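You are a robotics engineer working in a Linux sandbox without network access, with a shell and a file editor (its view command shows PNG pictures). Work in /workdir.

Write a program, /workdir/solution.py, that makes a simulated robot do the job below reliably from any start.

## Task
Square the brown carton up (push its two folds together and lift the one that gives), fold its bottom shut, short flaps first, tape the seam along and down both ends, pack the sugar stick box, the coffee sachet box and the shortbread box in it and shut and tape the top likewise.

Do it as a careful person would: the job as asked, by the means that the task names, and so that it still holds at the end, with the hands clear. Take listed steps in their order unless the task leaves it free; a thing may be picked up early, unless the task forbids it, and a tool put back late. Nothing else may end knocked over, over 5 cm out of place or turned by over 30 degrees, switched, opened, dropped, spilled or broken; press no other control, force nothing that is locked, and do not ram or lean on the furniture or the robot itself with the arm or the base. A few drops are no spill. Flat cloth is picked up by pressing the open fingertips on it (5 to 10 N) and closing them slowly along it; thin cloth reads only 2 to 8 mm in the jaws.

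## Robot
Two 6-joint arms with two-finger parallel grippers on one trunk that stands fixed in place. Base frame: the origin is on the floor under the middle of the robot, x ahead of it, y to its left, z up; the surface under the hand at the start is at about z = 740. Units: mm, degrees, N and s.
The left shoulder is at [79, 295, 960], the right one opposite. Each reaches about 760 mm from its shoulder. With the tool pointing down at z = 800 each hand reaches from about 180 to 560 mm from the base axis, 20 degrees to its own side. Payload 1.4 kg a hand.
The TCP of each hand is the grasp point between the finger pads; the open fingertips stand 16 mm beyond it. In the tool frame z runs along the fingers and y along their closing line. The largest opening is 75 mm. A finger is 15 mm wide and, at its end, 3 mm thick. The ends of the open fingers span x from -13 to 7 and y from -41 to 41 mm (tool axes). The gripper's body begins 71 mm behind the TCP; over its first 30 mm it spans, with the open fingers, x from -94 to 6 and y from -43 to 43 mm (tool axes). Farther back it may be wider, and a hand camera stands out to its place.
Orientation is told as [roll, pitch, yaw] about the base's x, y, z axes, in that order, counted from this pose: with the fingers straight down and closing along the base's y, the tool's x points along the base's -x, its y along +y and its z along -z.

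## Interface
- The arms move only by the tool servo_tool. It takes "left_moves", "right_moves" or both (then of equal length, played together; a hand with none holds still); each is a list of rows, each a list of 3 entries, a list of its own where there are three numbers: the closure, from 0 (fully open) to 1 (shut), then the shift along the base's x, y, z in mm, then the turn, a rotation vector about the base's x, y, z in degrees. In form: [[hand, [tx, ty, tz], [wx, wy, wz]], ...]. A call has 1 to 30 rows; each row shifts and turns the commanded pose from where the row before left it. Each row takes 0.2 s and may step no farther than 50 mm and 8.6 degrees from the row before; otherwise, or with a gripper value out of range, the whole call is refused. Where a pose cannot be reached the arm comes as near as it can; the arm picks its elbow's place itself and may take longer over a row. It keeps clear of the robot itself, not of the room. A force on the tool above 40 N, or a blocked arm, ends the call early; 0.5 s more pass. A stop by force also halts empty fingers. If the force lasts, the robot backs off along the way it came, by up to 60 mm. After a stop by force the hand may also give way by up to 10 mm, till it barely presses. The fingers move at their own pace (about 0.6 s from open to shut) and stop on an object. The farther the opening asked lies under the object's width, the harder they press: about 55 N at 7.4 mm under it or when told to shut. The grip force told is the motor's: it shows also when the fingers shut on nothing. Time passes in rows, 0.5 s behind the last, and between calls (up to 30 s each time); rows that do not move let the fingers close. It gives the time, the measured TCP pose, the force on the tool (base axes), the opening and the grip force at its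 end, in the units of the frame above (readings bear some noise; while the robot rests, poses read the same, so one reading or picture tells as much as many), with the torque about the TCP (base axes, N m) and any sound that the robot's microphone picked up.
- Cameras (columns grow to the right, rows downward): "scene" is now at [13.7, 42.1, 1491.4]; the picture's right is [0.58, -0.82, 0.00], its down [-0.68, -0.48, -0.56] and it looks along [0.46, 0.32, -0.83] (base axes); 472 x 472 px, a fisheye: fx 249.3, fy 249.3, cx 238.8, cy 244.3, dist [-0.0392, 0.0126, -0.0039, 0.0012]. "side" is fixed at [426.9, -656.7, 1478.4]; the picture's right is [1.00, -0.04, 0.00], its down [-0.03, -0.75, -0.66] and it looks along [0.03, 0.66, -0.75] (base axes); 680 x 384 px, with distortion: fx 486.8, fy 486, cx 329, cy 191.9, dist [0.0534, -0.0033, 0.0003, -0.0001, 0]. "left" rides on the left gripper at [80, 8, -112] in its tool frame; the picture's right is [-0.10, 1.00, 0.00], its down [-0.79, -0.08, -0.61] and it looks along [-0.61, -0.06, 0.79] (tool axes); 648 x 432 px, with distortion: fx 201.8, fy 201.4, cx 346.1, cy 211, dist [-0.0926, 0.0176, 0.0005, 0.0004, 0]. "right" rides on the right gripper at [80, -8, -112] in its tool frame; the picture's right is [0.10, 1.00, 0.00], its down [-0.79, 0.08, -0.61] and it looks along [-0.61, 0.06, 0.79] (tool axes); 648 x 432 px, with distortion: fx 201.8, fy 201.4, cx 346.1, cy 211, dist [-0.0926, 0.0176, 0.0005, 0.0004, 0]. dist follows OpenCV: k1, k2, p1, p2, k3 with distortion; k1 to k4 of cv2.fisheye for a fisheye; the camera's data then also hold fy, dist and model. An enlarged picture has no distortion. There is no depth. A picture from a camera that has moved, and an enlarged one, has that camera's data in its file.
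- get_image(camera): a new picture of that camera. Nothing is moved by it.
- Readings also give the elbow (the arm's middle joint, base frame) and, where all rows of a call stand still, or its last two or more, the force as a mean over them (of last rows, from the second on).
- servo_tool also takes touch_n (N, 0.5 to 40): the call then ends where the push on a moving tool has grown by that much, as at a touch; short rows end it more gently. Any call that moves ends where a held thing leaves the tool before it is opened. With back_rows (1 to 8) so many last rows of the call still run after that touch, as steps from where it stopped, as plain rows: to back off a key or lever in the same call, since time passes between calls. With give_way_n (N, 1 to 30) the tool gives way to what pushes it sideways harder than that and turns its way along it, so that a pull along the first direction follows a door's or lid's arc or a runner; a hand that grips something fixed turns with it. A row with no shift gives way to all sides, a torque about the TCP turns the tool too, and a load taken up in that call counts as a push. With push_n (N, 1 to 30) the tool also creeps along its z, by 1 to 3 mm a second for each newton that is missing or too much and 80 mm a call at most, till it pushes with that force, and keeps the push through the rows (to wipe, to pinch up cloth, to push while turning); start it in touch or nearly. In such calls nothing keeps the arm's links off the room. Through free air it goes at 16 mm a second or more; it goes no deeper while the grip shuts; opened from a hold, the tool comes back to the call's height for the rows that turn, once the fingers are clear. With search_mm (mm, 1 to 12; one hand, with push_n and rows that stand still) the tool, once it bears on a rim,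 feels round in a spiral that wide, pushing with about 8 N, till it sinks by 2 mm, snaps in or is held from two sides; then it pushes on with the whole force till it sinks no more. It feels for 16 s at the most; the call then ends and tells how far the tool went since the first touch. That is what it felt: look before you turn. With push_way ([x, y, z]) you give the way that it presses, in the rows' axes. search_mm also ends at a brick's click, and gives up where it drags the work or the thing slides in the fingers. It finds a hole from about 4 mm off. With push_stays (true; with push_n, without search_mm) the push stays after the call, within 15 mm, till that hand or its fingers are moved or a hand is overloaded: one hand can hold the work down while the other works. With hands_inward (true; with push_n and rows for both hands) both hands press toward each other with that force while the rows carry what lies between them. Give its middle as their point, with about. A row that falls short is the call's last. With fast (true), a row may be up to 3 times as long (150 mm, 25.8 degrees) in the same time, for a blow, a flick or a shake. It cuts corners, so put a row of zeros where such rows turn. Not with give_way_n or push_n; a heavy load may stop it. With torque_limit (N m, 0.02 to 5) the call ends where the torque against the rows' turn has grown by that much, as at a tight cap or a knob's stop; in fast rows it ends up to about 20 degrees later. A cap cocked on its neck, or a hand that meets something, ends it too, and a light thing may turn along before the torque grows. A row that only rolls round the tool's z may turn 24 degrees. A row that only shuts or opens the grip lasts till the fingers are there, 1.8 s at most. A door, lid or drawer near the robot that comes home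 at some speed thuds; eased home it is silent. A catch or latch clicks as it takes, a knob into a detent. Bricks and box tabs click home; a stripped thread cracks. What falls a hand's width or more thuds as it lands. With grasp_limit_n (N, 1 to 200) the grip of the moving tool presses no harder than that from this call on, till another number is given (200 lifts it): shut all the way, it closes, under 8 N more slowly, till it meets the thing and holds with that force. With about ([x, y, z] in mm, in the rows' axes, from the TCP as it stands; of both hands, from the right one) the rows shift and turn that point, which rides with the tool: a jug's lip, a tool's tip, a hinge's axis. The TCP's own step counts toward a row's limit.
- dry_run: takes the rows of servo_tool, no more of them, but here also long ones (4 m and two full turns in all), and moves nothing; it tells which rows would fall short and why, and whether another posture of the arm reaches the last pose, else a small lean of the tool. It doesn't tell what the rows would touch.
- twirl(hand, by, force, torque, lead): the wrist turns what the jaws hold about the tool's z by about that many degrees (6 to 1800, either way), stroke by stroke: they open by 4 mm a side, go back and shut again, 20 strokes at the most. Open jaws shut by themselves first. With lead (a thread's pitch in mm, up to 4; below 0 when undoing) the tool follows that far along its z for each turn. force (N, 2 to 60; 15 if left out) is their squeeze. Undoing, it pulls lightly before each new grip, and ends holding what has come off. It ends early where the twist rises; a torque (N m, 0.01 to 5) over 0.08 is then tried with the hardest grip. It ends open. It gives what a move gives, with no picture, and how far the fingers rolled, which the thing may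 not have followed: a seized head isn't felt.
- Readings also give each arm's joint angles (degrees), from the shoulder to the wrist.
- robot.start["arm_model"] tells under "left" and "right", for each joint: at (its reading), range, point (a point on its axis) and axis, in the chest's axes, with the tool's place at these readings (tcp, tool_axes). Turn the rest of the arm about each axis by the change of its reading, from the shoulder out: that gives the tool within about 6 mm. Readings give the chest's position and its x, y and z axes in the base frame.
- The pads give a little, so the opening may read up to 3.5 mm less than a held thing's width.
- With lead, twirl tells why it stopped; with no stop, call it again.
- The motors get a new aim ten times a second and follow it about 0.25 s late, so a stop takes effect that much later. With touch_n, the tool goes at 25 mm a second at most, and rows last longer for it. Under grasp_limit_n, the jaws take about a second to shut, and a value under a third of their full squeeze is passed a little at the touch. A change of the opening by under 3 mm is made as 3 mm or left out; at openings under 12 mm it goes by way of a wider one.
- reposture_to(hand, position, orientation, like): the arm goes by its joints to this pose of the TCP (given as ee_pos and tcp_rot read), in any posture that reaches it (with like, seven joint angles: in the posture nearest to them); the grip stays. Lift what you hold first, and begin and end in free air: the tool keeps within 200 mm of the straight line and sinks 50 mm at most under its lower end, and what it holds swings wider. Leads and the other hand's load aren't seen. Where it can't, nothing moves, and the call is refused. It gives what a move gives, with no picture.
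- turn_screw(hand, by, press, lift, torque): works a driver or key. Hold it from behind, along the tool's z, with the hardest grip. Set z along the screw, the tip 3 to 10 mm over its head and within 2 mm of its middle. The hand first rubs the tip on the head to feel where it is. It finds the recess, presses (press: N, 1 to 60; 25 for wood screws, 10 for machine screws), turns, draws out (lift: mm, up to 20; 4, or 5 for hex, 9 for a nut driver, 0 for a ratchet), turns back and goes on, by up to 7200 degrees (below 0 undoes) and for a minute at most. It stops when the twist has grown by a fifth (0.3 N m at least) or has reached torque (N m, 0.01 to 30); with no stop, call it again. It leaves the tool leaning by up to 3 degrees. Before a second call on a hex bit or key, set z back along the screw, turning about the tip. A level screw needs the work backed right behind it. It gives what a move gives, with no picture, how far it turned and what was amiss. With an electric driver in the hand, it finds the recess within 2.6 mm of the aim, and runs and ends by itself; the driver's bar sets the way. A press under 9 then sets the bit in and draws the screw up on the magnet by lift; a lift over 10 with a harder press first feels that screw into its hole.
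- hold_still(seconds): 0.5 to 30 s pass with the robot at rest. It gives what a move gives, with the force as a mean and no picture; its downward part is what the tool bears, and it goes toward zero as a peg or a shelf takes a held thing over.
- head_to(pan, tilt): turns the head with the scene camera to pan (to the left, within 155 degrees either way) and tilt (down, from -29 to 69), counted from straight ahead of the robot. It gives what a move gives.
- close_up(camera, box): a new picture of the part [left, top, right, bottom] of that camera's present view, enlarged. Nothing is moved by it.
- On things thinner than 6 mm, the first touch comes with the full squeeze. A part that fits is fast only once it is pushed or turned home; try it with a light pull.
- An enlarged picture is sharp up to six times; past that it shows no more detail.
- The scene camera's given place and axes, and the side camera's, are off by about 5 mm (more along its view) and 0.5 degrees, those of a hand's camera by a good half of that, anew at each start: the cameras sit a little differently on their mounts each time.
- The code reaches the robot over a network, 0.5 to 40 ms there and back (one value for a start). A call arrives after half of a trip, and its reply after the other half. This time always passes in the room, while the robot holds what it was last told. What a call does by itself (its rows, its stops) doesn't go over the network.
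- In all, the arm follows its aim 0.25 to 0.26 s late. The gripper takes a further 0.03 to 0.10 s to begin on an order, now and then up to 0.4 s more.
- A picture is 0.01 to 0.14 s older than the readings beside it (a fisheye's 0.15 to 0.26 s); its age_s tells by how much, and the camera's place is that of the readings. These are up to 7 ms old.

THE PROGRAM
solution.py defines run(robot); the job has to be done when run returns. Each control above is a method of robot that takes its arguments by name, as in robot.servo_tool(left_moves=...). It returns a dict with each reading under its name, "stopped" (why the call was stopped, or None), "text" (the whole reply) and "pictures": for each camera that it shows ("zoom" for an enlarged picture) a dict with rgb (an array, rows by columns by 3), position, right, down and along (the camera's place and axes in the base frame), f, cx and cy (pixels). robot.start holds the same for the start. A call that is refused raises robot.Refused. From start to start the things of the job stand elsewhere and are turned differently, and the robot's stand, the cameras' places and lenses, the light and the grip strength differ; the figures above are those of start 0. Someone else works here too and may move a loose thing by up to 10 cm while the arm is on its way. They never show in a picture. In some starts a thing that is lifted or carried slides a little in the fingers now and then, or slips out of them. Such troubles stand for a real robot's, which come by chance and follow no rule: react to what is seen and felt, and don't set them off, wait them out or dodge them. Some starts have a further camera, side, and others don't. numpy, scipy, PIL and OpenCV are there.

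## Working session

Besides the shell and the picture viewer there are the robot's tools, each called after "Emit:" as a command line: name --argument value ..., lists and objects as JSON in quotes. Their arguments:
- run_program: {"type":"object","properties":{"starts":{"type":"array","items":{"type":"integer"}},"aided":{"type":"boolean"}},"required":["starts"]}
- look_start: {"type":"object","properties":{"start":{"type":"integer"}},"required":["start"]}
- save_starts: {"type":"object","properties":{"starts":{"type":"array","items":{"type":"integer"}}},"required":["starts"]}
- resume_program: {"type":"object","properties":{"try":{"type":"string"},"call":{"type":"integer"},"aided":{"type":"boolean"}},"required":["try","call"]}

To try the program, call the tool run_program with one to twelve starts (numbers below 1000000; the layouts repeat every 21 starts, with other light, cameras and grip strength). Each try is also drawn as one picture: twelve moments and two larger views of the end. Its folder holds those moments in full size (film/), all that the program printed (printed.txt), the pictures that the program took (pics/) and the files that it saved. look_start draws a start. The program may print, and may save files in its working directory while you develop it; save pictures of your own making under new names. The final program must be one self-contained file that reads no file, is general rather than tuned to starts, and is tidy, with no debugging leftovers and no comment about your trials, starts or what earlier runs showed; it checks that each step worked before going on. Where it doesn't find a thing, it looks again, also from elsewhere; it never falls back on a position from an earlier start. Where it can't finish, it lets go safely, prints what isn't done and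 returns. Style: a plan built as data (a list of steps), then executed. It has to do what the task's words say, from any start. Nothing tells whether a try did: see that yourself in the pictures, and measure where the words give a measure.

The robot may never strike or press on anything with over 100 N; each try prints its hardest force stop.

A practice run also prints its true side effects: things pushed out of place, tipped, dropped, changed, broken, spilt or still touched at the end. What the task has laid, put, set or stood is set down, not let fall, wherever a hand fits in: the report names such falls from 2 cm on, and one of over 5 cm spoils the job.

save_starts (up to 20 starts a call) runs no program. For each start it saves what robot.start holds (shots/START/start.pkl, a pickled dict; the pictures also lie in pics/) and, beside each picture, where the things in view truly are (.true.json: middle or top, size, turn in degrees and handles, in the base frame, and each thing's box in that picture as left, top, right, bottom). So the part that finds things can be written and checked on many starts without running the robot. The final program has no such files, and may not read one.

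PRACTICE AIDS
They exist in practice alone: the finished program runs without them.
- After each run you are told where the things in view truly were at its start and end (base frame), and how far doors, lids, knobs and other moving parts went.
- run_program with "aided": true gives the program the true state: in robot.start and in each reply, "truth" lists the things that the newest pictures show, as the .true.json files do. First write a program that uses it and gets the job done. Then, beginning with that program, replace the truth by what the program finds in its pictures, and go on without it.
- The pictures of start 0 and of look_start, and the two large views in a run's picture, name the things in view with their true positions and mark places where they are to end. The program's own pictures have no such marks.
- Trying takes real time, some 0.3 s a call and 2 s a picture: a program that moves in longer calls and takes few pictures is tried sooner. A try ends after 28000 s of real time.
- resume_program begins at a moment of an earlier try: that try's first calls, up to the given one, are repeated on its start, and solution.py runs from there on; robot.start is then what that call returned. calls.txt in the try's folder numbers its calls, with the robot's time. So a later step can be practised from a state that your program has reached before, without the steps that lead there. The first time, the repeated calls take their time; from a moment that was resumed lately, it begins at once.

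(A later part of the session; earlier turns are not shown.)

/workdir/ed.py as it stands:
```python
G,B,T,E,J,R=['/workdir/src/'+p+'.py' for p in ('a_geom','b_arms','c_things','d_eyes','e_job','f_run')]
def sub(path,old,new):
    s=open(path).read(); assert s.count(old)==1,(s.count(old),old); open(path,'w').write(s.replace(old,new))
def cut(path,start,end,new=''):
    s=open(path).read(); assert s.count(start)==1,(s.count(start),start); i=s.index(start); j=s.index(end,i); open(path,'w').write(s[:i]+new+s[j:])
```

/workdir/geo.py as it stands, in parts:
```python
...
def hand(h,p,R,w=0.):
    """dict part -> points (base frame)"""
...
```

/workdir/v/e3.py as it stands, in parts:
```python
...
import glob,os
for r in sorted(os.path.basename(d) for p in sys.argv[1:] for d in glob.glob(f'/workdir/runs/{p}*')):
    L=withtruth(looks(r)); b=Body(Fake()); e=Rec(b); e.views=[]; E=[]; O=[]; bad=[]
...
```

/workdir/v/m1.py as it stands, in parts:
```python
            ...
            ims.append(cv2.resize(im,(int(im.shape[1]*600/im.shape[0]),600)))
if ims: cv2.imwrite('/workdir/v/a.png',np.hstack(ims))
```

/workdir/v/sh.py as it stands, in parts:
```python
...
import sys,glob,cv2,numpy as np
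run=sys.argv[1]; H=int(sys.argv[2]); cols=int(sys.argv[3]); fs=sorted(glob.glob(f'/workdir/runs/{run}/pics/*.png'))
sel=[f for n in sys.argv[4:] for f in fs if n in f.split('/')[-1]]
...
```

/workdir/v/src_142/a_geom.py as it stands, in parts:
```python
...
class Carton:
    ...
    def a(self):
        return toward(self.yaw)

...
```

Emit:
run_program --starts '[52,55,57,58,59]'

```text
start 52: the program ran to its end; ended at 1175 s after 567 calls; force stops 0; side effects: none; picture: runs/143_start52/film.png
truly, at the start (base frame, mm): brown carton middle [451.0, -59.0, 742.0], turned -104.0 degrees; sugar stick box middle [338.0, 262.0, 758.0], turned 109.0 degrees; brown carton inside top [408.0, -48.0, 828.0], turned -104.0 degrees; coffee sachet box middle [448.0, 211.0, 760.0], turned -69.0 degrees; shortbread box middle [539.0, 277.0, 757.0], turned -91.0 degrees; brown carton front bottom flap middle [360.0, -36.0, 742.0], turned to 0.0 degrees (shut 90.0, open 0.0); brown carton left bottom flap middle [372.0, -3.0, 749.0], turned to 0.0 degrees (shut 90.0, open 0.0); brown carton back bottom flap middle [319.0, -201.0, 752.0], turned to 0.0 degrees (shut 90.0, open 0.0); brown carton left wall middle [460.0, -24.0, 749.0], turned to 2.0 degrees (shut 90.0, open 0.0); brown carton back wall middle [410.0, -223.0, 752.0], turned to 178.0 degrees (shut 90.0, open 0.0); brown carton right bottom flap middle [315.0, -236.0, 745.0], turned to -0.0 degrees (shut 90.0, open 0.0); brown carton right wall middle [402.0, -258.0, 745.0], turned to 2.0 degrees (shut 90.0, open 0.0); brown carton front top flap middle [542.0, -81.0, 742.0], turned to 0.0 degrees (shut 90.0, open 0.0); brown carton left top flap middle [547.0, -46.0, 749.0], turned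 to 0.0 degrees (shut 90.0, open 0.0); brown carton back top flap middle [501.0, -246.0, 752.0], turned to 0.0 degrees (shut 90.0, open 0.0); brown carton right top flap middle [489.0, -279.0, 745.0], turned to -0.0 degrees (shut 90.0, open 0.0)
truly, at the end (base frame, mm): brown carton middle [487.0, -10.0, 792.0], turned -35.0 degrees; sugar stick box middle [501.0, -84.0, 765.0], turned 145.0 degrees; brown carton inside top [436.0, -81.0, 748.0], turned -35.0 degrees; coffee sachet box middle [459.0, -143.0, 767.0], turned -35.0 degrees; shortbread box middle [459.0, -143.0, 804.0], turned -36.0 degrees; red tape gun middle [464.0, -499.0, 769.0], turned -12.0 degrees; brown carton back wall middle [391.0, -155.0, 792.0], turned to 92.2 degrees (shut 90.0, open 0.0); brown carton back top flap middle [416.0, -120.0, 843.0], turned to 90.2 degrees (shut 90.0, open 0.0)
truly, parts that move: brown carton front bottom flap turns from 90 (shut) to 0 (open) degrees: 0 at the start, -0.8 to 90.3 on the way, 90 at the end; brown carton left bottom flap turns from 90 (shut) to 0 (open) degrees: 0 at the start, 0 to 145.4 on the way, 89.7 at the end; brown carton back bottom flap turns from 90 (shut) to 0 (open) degrees: 0 at the start, -2.9 to 90.3 on the way, 90 at the end; brown carton left wall turns from 90 (shut) to 0 (open) degrees: 2 at the start, 2 to 135 on the way, 87.8 at the end; brown carton back wall turns from 90 (shut) to 0 (open) degrees: 178 at the start, 45 to 178 on the way, 92.2 at the end; brown carton right bottom flap turns from 90 (shut) to 0 (open) degrees: -0 at the start, -0.4 to 94.9 on the way, 89.7 at the end; brown carton right wall turns from 90 (shut) to 0 (open) degrees: 2 at the start, 2 to 135 on the way, 87.8 at the end; brown carton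 front top flap turns from 90 (shut) to 0 (open) degrees: 0 at the start, -2.8 to 90.3 on the way, 90.2 at the end
solution.py:834: RuntimeWarning: divide by zero encountered in divide
  sway = np.r_[np.eye(3, 6), np.c_[np.cross(np.eye(3), hand.p - corners.mean(0)), np.degrees(np.eye(3))] / corners.std(0).max()]
solution.py:834: RuntimeWarning: invalid value encountered in divide
  sway = np.r_[np.eye(3, 6), np.c_[np.cross(np.eye(3), hand.p - corners.mean(0)), np.degrees(np.eye(3))] / corners.std(0).max()]
solution.py:835: RuntimeWarning: invalid value encountered in matmul
  trusted = np.linalg.solve(np.eye(6) + slopes @ slopes.T @ sway.T @ sway * 2, slopes)
The carton is packed and taped.

start 55: the program ran to its end; ended at 1166 s after 568 calls; force stops 0; side effects: none; picture: runs/143_start55/film.png
truly, at the start (base frame, mm): brown carton middle [395.0, -65.0, 742.0], turned -90.0 degrees; sugar stick box middle [281.0, 173.0, 758.0], turned -131.0 degrees; brown carton inside top [350.0, -65.0, 828.0], turned -90.0 degrees; coffee sachet box middle [392.0, 293.0, 760.0], turned -173.0 degrees; shortbread box middle [590.0, 183.0, 757.0], turned -11.0 degrees; brown carton left bottom flap middle [305.0, -30.0, 749.0], turned to 0.0 degrees (shut 90.0, open 0.0); brown carton front bottom flap middle [301.0, -65.0, 742.0], turned to 0.0 degrees (shut 90.0, open 0.0); brown carton left wall middle [395.0, -30.0, 749.0], turned to 2.0 degrees (shut 90.0, open 0.0); brown carton back bottom flap middle [301.0, -235.0, 752.0], turned to 0.0 degrees (shut 90.0, open 0.0); brown carton back wall middle [395.0, -235.0, 752.0], turned to 178.0 degrees (shut 90.0, open 0.0); brown carton right bottom flap middle [305.0, -270.0, 745.0], turned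 to -0.0 degrees (shut 90.0, open 0.0); brown carton left top flap middle [485.0, -30.0, 749.0], turned to 0.0 degrees (shut 90.0, open 0.0); brown carton front top flap middle [489.0, -65.0, 742.0], turned to 0.0 degrees (shut 90.0, open 0.0); brown carton right wall middle [395.0, -270.0, 745.0], turned to 2.0 degrees (shut 90.0, open 0.0); brown carton back top flap middle [489.0, -235.0, 752.0], turned to 0.0 degrees (shut 90.0, open 0.0); brown carton right top flap middle [485.0, -270.0, 745.0], turned to -0.0 degrees (shut 90.0, open 0.0)
truly, at the end (base frame, mm): brown carton middle [488.0, -13.0, 792.0], turned -36.0 degrees; sugar stick box middle [504.0, -86.0, 765.0], turned 143.0 degrees; brown carton inside top [437.0, -83.0, 748.0], turned -36.0 degrees; coffee sachet box middle [457.0, -146.0, 767.0], turned 143.0 degrees; shortbread box middle [460.0, -144.0, 804.0], turned -37.0 degrees; red tape gun middle [452.0, -508.0, 769.0], turned 9.0 degrees; brown carton back wall middle [390.0, -157.0, 792.0], turned to 92.1 degrees (shut 90.0, open 0.0); brown carton back top flap middle [416.0, -122.0, 843.0], turned to 90.1 degrees (shut 90.0, open 0.0)
truly, parts that move: brown carton left bottom flap turns from 90 (shut) to 0 (open) degrees: 0 at the start, 0 to 145.5 on the way, 89.7 at the end; brown carton front bottom flap turns from 90 (shut) to 0 (open) degrees: 0 at the start, -0.7 to 90.3 on the way, 90 at the end; brown carton left wall turns from 90 (shut) to 0 (open) degrees: 2 at the start, 2 to 135 on the way, 87.9 at the end; brown carton back bottom flap turns from 90 (shut) to 0 (open) degrees: 0 at the start, -2.7 to 90.3 on the way, 90 at the end; brown carton back wall turns from 90 (shut) to 0 (open) degrees: 178 at the start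, 45 to 178 on the way, 92.1 at the end; brown carton right bottom flap turns from 90 (shut) to 0 (open) degrees: -0 at the start, -0 to 92.6 on the way, 89.7 at the end; brown carton left top flap turns from 90 (shut) to 0 (open) degrees: 0 at the start, 0 to 142.2 on the way, 89.9 at the end; brown carton front top flap turns from 90 (shut) to 0 (open) degrees: 0 at the start, -2.8 to 90.3 on the way, 90.2 at the end
solution.py:834: RuntimeWarning: divide by zero encountered in divide
  sway = np.r_[np.eye(3, 6), np.c_[np.cross(np.eye(3), hand.p - corners.mean(0)), np.degrees(np.eye(3))] / corners.std(0).max()]
solution.py:834: RuntimeWarning: invalid value encountered in divide
  sway = np.r_[np.eye(3, 6), np.c_[np.cross(np.eye(3), hand.p - corners.mean(0)), np.degrees(np.eye(3))] / corners.std(0).max()]
solution.py:835: RuntimeWarning: invalid value encountered in matmul
  trusted = np.linalg.solve(np.eye(6) + slopes @ slopes.T @ sway.T @ sway * 2, slopes)
The carton is packed and taped.

start 57: the program ran to its end; ended at 1244 s after 614 calls; force stops 0; side effects: none; picture: runs/143_start57/film.png
truly, at the start (base frame, mm): brown carton middle [445.0, -126.0, 742.0], turned -67.0 degrees; sugar stick box middle [386.0, 101.0, 758.0], turned -63.0 degrees; brown carton inside top [404.0, -143.0, 828.0], turned -67.0 degrees; coffee sachet box middle [429.0, 273.0, 760.0], turned 167.0 degrees; shortbread box middle [605.0, 224.0, 757.0], turned 104.0 degrees; brown carton left bottom flap middle [349.0, -129.0, 749.0], turned to 0.0 degrees (shut 90.0, open 0.0); brown carton front bottom flap middle [359.0, -163.0, 742.0], turned to 0.0 degrees (shut 90.0, open 0.0); brown carton left wall middle [431.0, -94.0, 749.0], turned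 to 2.0 degrees (shut 90.0, open 0.0); brown carton left top flap middle [514.0, -58.0, 749.0], turned to 0.0 degrees (shut 90.0, open 0.0); brown carton front top flap middle [531.0, -89.0, 742.0], turned to 0.0 degrees (shut 90.0, open 0.0); brown carton back bottom flap middle [426.0, -319.0, 752.0], turned to 0.0 degrees (shut 90.0, open 0.0); brown carton back wall middle [512.0, -282.0, 752.0], turned to 178.0 degrees (shut 90.0, open 0.0); brown carton right bottom flap middle [443.0, -350.0, 745.0], turned to -0.0 degrees (shut 90.0, open 0.0); brown carton back top flap middle [598.0, -245.0, 752.0], turned to 0.0 degrees (shut 90.0, open 0.0)
truly, at the end (base frame, mm): brown carton middle [482.0, -21.0, 792.0], turned -38.0 degrees; sugar stick box middle [496.0, -98.0, 765.0], turned -38.0 degrees; brown carton inside top [429.0, -90.0, 748.0], turned -38.0 degrees; coffee sachet box middle [452.0, -156.0, 767.0], turned 142.0 degrees; shortbread box middle [451.0, -153.0, 804.0], turned 143.0 degrees; brown carton back wall middle [381.0, -163.0, 792.0], turned to 92.1 degrees (shut 90.0, open 0.0); red tape gun middle [611.0, -590.0, 769.0], turned -5.0 degrees; brown carton back top flap middle [408.0, -129.0, 843.0], turned to 90.2 degrees (shut 90.0, open 0.0)
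truly, parts that move: brown carton left bottom flap turns from 90 (shut) to 0 (open) degrees: 0 at the start, 0 to 145.1 on the way, 89.7 at the end; brown carton front bottom flap turns from 90 (shut) to 0 (open) degrees: 0 at the start, -0.5 to 90.3 on the way, 90 at the end; brown carton left wall turns from 90 (shut) to 0 (open) degrees: 2 at the start, 2 to 135 on the way, 87.9 at the end; brown carton left top flap turns from 90 (shut) to 0 (open) degrees: 0 at the start, 0 to 143.9 on the way, 90 at the end; brown carton front top flap turns from 90 (shut) to 0 (open) degrees: 0 at the start, -2.4 to 90.3 on the way, 90.3 at the end; brown carton back bottom flap turns from 90 (shut) to 0 (open) degrees: 0 at the start, -2.8 to 90.3 on the way, 90 at the end; brown carton back wall turns from 90 (shut) to 0 (open) degrees: 178 at the start, 45 to 178 on the way, 92.1 at the end; brown carton right bottom flap turns from 90 (shut) to 0 (open) degrees: -0 at the start, -0 to 94.7 on the way, 89.7 at the end
The carton is packed and taped.

start 58: the program ran to its end; ended at 1248 s after 614 calls; force stops 0; side effects: none; picture: runs/143_start58/film.png
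truly, at the start (base frame, mm): brown carton middle [457.0, -147.0, 742.0], turned -82.0 degrees; sugar stick box middle [340.0, 111.0, 758.0], turned -135.0 degrees; brown carton inside top [413.0, -153.0, 828.0], turned -82.0 degrees; coffee sachet box middle [509.0, 90.0, 760.0], turned -84.0 degrees; shortbread box middle [620.0, 212.0, 757.0], turned 19.0 degrees; brown carton front bottom flap middle [364.0, -160.0, 742.0], turned to 0.0 degrees (shut 90.0, open 0.0); brown carton left bottom flap middle [363.0, -125.0, 749.0], turned to 0.0 degrees (shut 90.0, open 0.0); brown carton left wall middle [452.0, -112.0, 749.0], turned to 2.0 degrees (shut 90.0, open 0.0); brown carton back bottom flap middle [388.0, -329.0, 752.0], turned to 0.0 degrees (shut 90.0, open 0.0); brown carton back wall middle [481.0, -315.0, 752.0], turned to 178.0 degrees (shut 90.0, open 0.0); brown carton right bottom flap middle [397.0, -363.0, 745.0], turned to -0.0 degrees (shut 90.0, open 0.0); brown carton right wall middle [486.0, -350.0, 745.0], turned to 2.0 degrees (shut 90.0, open 0.0); brown carton left top flap middle [541.0, -100.0, 749.0], turned to 0.0 degrees (shut 90.0, open 0.0); brown carton front top flap middle [550.0, -134.0, 742.0], turned to 0.0 degrees (shut 90.0, open 0.0); brown carton back top flap middle [574.0, -302.0, 752.0], turned to 0.0 degrees (shut 90.0, open 0.0); brown carton right top flap middle [575.0, -337.0, 745.0], turned to -0.0 degrees (shut 90.0, open 0.0)
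truly, at the end (base frame, mm): brown carton middle [486.0, -19.0, 792.0], turned -37.0 degrees; sugar stick box middle [497.0, -88.0, 765.0], turned 143.0 degrees; brown carton inside top [434.0, -88.0, 748.0], turned -37.0 degrees; coffee sachet box middle [453.0, -150.0, 767.0], turned -37.0 degrees; shortbread box middle [456.0, -144.0, 804.0], turned -36.0 degrees; red tape gun middle [459.0, -611.0, 769.0], turned 4.0 degrees; brown carton back wall middle [386.0, -161.0, 792.0], turned to 91.6 degrees (shut 90.0, open 0.0)
truly, parts that move: brown carton front bottom flap turns from 90 (shut) to 0 (open) degrees: 0 at the start, -0.2 to 90.3 on the way, 90 at the end; brown carton left bottom flap turns from 90 (shut) to 0 (open) degrees: 0 at the start, 0 to 142.5 on the way, 89.7 at the end; brown carton left wall turns from 90 (shut) to 0 (open) degrees: 2 at the start, 2 to 135 on the way, 88.4 at the end; brown carton back bottom flap turns from 90 (shut) to 0 (open) degrees: 0 at the start, -3.4 to 90.3 on the way, 90 at the end; brown carton back wall turns from 90 (shut) to 0 (open) degrees: 178 at the start, 45 to 178 on the way, 91.6 at the end; brown carton right bottom flap turns from 90 (shut) to 0 (open) degrees: -0 at the start, -0 to 99.1 on the way, 89.7 at the end; brown carton right wall turns from 90 (shut) to 0 (open) degrees: 2 at the start, 2 to 135 on the way, 88.4 at the end; brown carton left top flap turns from 90 (shut) to 0 (open) degrees: 0 at the start, 0 to 143.2 on the way, 89.9 at the end
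The carton is packed and taped.

start 59: the program ran to its end; ended at 1185 s after 566 calls; force stops 0; side effects: none; picture: runs/143_start59/film.png
truly, at the start (base frame, mm): brown carton middle [336.0, -73.0, 742.0], turned -89.0 degrees; sugar stick box middle [271.0, 160.0, 758.0], turned -99.0 degrees; brown carton inside top [291.0, -74.0, 828.0], turned -89.0 degrees; coffee sachet box middle [377.0, 213.0, 760.0], turned 115.0 degrees; shortbread box middle [530.0, 179.0, 757.0], turned -92.0 degrees; brown carton left wall middle [335.0, -38.0, 749.0], turned to 2.0 degrees (shut 90.0, open 0.0); brown carton left bottom flap middle [245.0, -40.0, 749.0], turned to 0.0 degrees (shut 90.0, open 0.0); brown carton front bottom flap middle [242.0, -75.0, 742.0], turned to 0.0 degrees (shut 90.0, open 0.0); brown carton left top flap middle [425.0, -37.0, 749.0], turned to 0.0 degrees (shut 90.0, open 0.0); brown carton front top flap middle [429.0, -72.0, 742.0], turned to 0.0 degrees (shut 90.0, open 0.0); brown carton back wall middle [338.0, -243.0, 752.0], turned to 178.0 degrees (shut 90.0, open 0.0); brown carton back bottom flap middle [245.0, -245.0, 752.0], turned to 0.0 degrees (shut 90.0, open 0.0); brown carton back top flap middle [432.0, -242.0, 752.0], turned to 0.0 degrees (shut 90.0, open 0.0); brown carton right wall middle [339.0, -279.0, 745.0], turned to 2.0 degrees (shut 90.0, open 0.0); brown carton right bottom flap middle [249.0, -280.0, 745.0], turned to -0.0 degrees (shut 90.0, open 0.0); brown carton right top flap middle [429.0, -277.0, 745.0], turned to -0.0 degrees (shut 90.0, open 0.0)
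truly, at the end (base frame, mm): brown carton middle [446.0, -112.0, 792.0], turned -52.0 degrees; sugar stick box middle [439.0, -188.0, 765.0], turned -52.0 degrees; brown carton inside top [377.0, -165.0, 748.0], turned -52.0 degrees; coffee sachet box middle [380.0, -234.0, 767.0], turned 127.0 degrees; shortbread box middle [383.0, -228.0, 804.0], turned -52.0 degrees; brown carton back wall middle [310.0, -220.0, 792.0], turned to 90.9 degrees (shut 90.0, open 0.0); red tape gun middle [528.0, -544.0, 769.0], turned 2.0 degrees; brown carton right top flap middle [425.0, -229.0, 839.0], turned to 90.0 degrees (shut 90.0, open 0.0); brown carton back top flap middle [344.0, -194.0, 843.0], turned to 90.1 degrees (shut 90.0, open 0.0); brown carton right wall middle [452.0, -263.0, 792.0], turned to 89.1 degrees (shut 90.0, open 0.0); brown carton right bottom flap middle [425.0, -229.0, 745.0], turned to 89.7 degrees (shut 90.0, open 0.0); brown carton back bottom flap middle [344.0, -194.0, 742.0], turned to 90.0 degrees (shut 90.0, open 0.0); brown carton front top flap middle [411.0, -139.0, 843.0], turned to 90.2 degrees (shut 90.0, open 0.0)
truly, parts that move: brown carton left wall turns from 90 (shut) to 0 (open) degrees: 2 at the start, 2 to 135 on the way, 89.1 at the end; brown carton left bottom flap turns from 90 (shut) to 0 (open) degrees: 0 at the start, 0 to 141.2 on the way, 89.7 at the end; brown carton front bottom flap turns from 90 (shut) to 0 (open) degrees: 0 at the start, -0.5 to 90.3 on the way, 90 at the end; brown carton left top flap turns from 90 (shut) to 0 (open) degrees: 0 at the start, 0 to 143.8 on the way, 90 at the end; brown carton front top flap turns from 90 (shut) to 0 (open) degrees: 0 at the start, -3.2 to 90.3 on the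 way, 90.2 at the end; brown carton back wall turns from 90 (shut) to 0 (open) degrees: 178 at the start, 45 to 178 on the way, 90.9 at the end; brown carton back bottom flap turns from 90 (shut) to 0 (open) degrees: 0 at the start, -2.9 to 90.3 on the way, 90 at the end; brown carton back top flap turns from 90 (shut) to 0 (open) degrees: 0 at the start, -1.3 to 90.3 on the way, 90.1 at the end
solution.py:834: RuntimeWarning: divide by zero encountered in divide
  sway = np.r_[np.eye(3, 6), np.c_[np.cross(np.eye(3), hand.p - corners.mean(0)), np.degrees(np.eye(3))] / corners.std(0).max()]
solution.py:834: RuntimeWarning: invalid value encountered in divide
  sway = np.r_[np.eye(3, 6), np.c_[np.cross(np.eye(3), hand.p - corners.mean(0)), np.degrees(np.eye(3))] / corners.std(0).max()]
solution.py:835: RuntimeWarning: invalid value encountered in matmul
  trusted = np.linalg.solve(np.eye(6) + slopes @ slopes.T @ sway.T @ sway * 2, slopes)
The carton is packed and taped.
```

```bash
cd /workdir; for d in runs/143*; do echo $d; cat $d/printed.txt; ls $d; done
```

```text
runs/143_start52
solution.py:834: RuntimeWarning: divide by zero encountered in divide
  sway = np.r_[np.eye(3, 6), np.c_[np.cross(np.eye(3), hand.p - corners.mean(0)), np.degrees(np.eye(3))] / corners.std(0).max()]
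solution.py:834: RuntimeWarning: invalid value encountered in divide
  sway = np.r_[np.eye(3, 6), np.c_[np.cross(np.eye(3), hand.p - corners.mean(0)), np.degrees(np.eye(3))] / corners.std(0).max()]
solution.py:835: RuntimeWarning: invalid value encountered in matmul
  trusted = np.linalg.solve(np.eye(6) + slopes @ slopes.T @ sway.T @ sway * 2, slopes)
The carton is packed and taped.
calls.txt
film
film.png
pics
printed.txt
solution.py
runs/143_start55
solution.py:834: RuntimeWarning: divide by zero encountered in divide
  sway = np.r_[np.eye(3, 6), np.c_[np.cross(np.eye(3), hand.p - corners.mean(0)), np.degrees(np.eye(3))] / corners.std(0).max()]
solution.py:834: RuntimeWarning: invalid value encountered in divide
  sway = np.r_[np.eye(3, 6), np.c_[np.cross(np.eye(3), hand.p - corners.mean(0)), np.degrees(np.eye(3))] / corners.std(0).max()]
solution.py:835: RuntimeWarning: invalid value encountered in matmul
  trusted = np.linalg.solve(np.eye(6) + slopes @ slopes.T @ sway.T @ sway * 2, slopes)
The carton is packed and taped.
calls.txt
film
film.png
pics
printed.txt
solution.py
runs/143_start57
The carton is packed and taped.
calls.txt
film
film.png
pics
printed.txt
solution.py
runs/143_start58
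The carton is packed and taped.
calls.txt
film
film.png
pics
printed.txt
solution.py
runs/143_start59
solution.py:834: RuntimeWarning: divide by zero encountered in divide
  sway = np.r_[np.eye(3, 6), np.c_[np.cross(np.eye(3), hand.p - corners.mean(0)), np.degrees(np.eye(3))] / corners.std(0).max()]
solution.py:834: RuntimeWarning: invalid value encountered in divide
  sway = np.r_[np.eye(3, 6), np.c_[np.cross(np.eye(3), hand.p - corners.mean(0)), np.degrees(np.eye(3))] / corners.std(0).max()]
solution.py:835: RuntimeWarning: invalid value encountered in matmul
  trusted = np.linalg.solve(np.eye(6) + slopes @ slopes.T @ sway.T @ sway * 2, slopes)
The carton is packed and taped.
calls.txt
film
film.png
pics
printed.txt
solution.py
```

```bash
cd /workdir; cat > /tmp/p.py <<'EOF'
from ed import *
sub(E,"""            sway = np.r_[np.eye(3, 6), np.c_[np.cross(np.eye(3), hand.p - corners.mean(0)), np.degrees(np.eye(3))] / corners.std(0).max()]
""","""            lever, extent = hand.p - corners.mean(0), max(corners.std(0).max(), 20)
            sway = np.r_[np.eye(3, 6), np.c_[np.cross(np.eye(3), lever), np.degrees(np.eye(3))] / extent]
""")
EOF
python3 /tmp/p.py; cat > v/end.py <<'EOF'
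"""end.py PREFIX: per try, the pictures of both tape checks (top + left end by the head, right end by the hand) and the end"""
import sys,glob,cv2,numpy as np
rows=[]; H=190
for d in sorted(sum([glob.glob(f'/workdir/runs/{p}*') for p in sys.argv[1:]],[])):
    fs=sorted(glob.glob(d+'/pics/*.png'),key=lambda f:int(f.split('/')[-1].split('_')[0])); R=[i for i,f in enumerate(fs) if f.endswith('right.png') and 'zoom' in fs[i-1] and i+1<len(fs) and 'right' not in fs[i+1] and i>40]
    ims=[]
    for i in ([R[0],R[-1]] if R else []):
        ims+=[cv2.imread(fs[i-1]),cv2.imread(fs[i])[40:300,340:]]
    film=cv2.imread(d+'/film.png'); ims.append(film[film.shape[0]-400:,120:520])
    r=np.hstack([cv2.resize(im,(int(im.shape[1]*H/im.shape[0]),H),interpolation=cv2.INTER_AREA) for im in ims]); cv2.putText(r,d.split('/')[-1],(3,14),0,.5,(0,255,255),1); rows.append(r)
W=max(r.shape[1] for r in rows); rows=[np.pad(r,((0,0),(0,W-r.shape[1]),(0,0))) for r in rows]
cv2.imwrite('/workdir/v/a.png',np.vstack(rows))
EOF
python3 v/end.py 143
```

```text
(no output)
```

View /workdir/v/a.png

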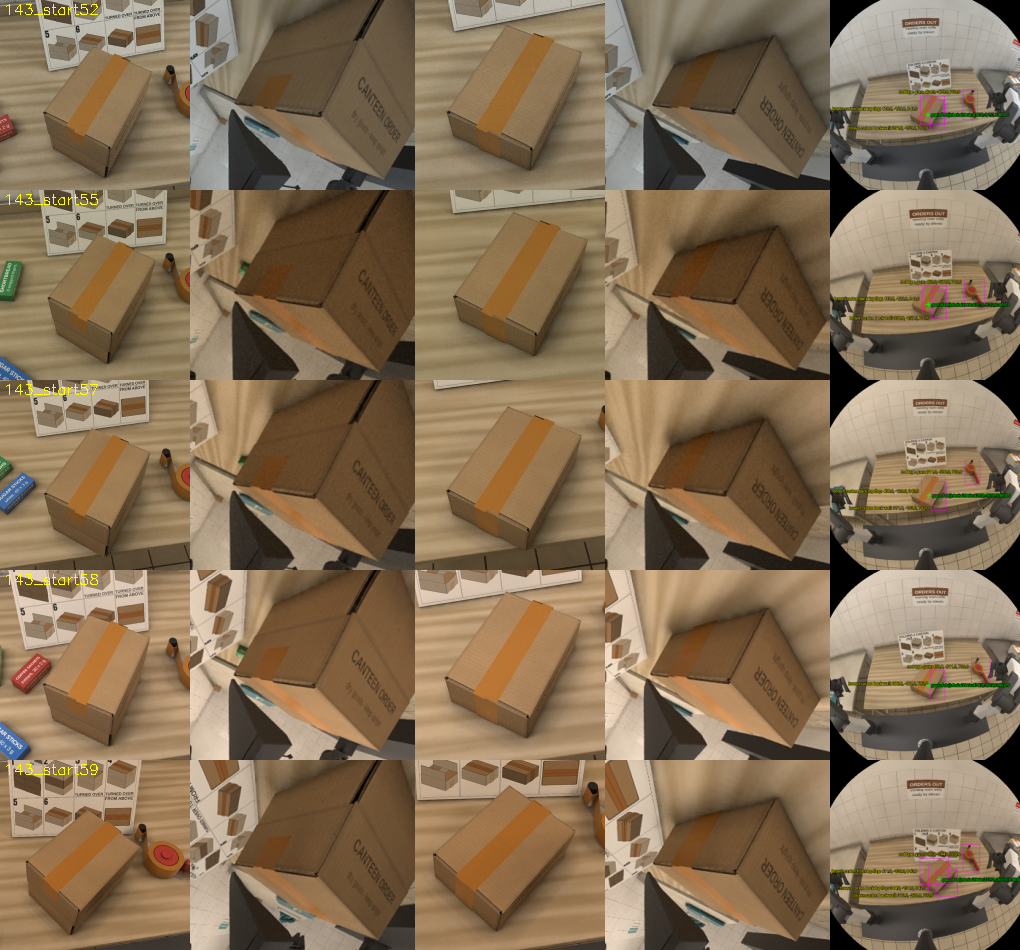

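```bash
cd /workdir && ls && wc -l src/*.py && diff -r v/src_142 src | head -50
```

```text
__pycache__
bot.py
build.py
dev.py
dry.py
dry2.py
dry3.py
ed.py
fitk.py
geo.py
gun.py
kin.py
lab.py
last.sh
lib0.py
log.txt
looks.py
mont.py
overview.py
pics
pm.py
pr.sh
raw.pkl
runs
s2.py
shots
sm.sh
solution.py
src
srch.py
srch1.py
srch2.py
st.py
start0
stn.py
tk.sh
tp2.py
track.txt
v
vis.py
   280 src/a_geom.py
   308 src/b_arms.py
    52 src/c_things.py
   403 src/d_eyes.py
   187 src/dev_hook.py
   989 src/e_job.py
    19 src/f_run.py
  2238 total
diff -r v/src_142/d_eyes.py src/d_eyes.py
178c178
<         print('   tint', (100 * (seam - card)).round())
---
>         print('   tint', (100 * (seam - card)).round())  #D
195c195,196
<             sway = np.r_[np.eye(3, 6), np.c_[np.cross(np.eye(3), hand.p - corners.mean(0)), np.degrees(np.eye(3))] / corners.std(0).max()]
---
>             lever, extent = hand.p - corners.mean(0), max(corners.std(0).max(), 20)
>             sway = np.r_[np.eye(3, 6), np.c_[np.cross(np.eye(3), lever), np.degrees(np.eye(3))] / extent]
344c345
<         print('   inside', name, round(view.total(1.0 * view.shows(GOODS_COLOURS[name]), [mouth]) / area, 2))
---
>         print('   inside', name, round(view.total(1.0 * view.shows(GOODS_COLOURS[name]), [mouth]) / area, 2))  #D
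diff -r v/src_142/e_job.py src/e_job.py
236,237c236,237
<         hand = self.body.measured(arm)
<         print('   bend', start, end, self.body.opening(arm), (hand.p - arm.pose.p).round(), np.linalg.norm(turn_between(hand.R, arm.pose.R)).round())
---
>         hand = self.body.measured(arm)  #D
>         print('   bend', start, end, self.body.opening(arm), (hand.p - arm.pose.p).round(), np.linalg.norm(turn_between(hand.R, arm.pose.R)).round())  #D
253c253,254
<         holding, shift, extra = base.pose, 0 * Z, 0.0; trace = []
---
>         holding, shift, extra = base.pose, 0 * Z, 0.0
>         trace = []  #D
268c269
<                 trace.append(round(behind))
---
>                 trace.append(round(behind))  #D
271c272
<         print('   push', start, end, trace)
---
>         print('   push', start, end, trace)  #D
300c301
<         print('   hand', side, len(views), round(fit, 2), arm.offsets, np.linalg.norm([arm.error(q)[:3] for q in arm.postures], axis=1).round())
---
>         print('   hand', side, len(views), round(fit, 2), arm.offsets, np.linalg.norm([arm.error(q)[:3] for q in arm.postures], axis=1).round())  #D
830c831
<         print('   tips', round(far, 1), round(near, 1))
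---
>         print('   tips', round(far, 1), round(near, 1))  #D
```

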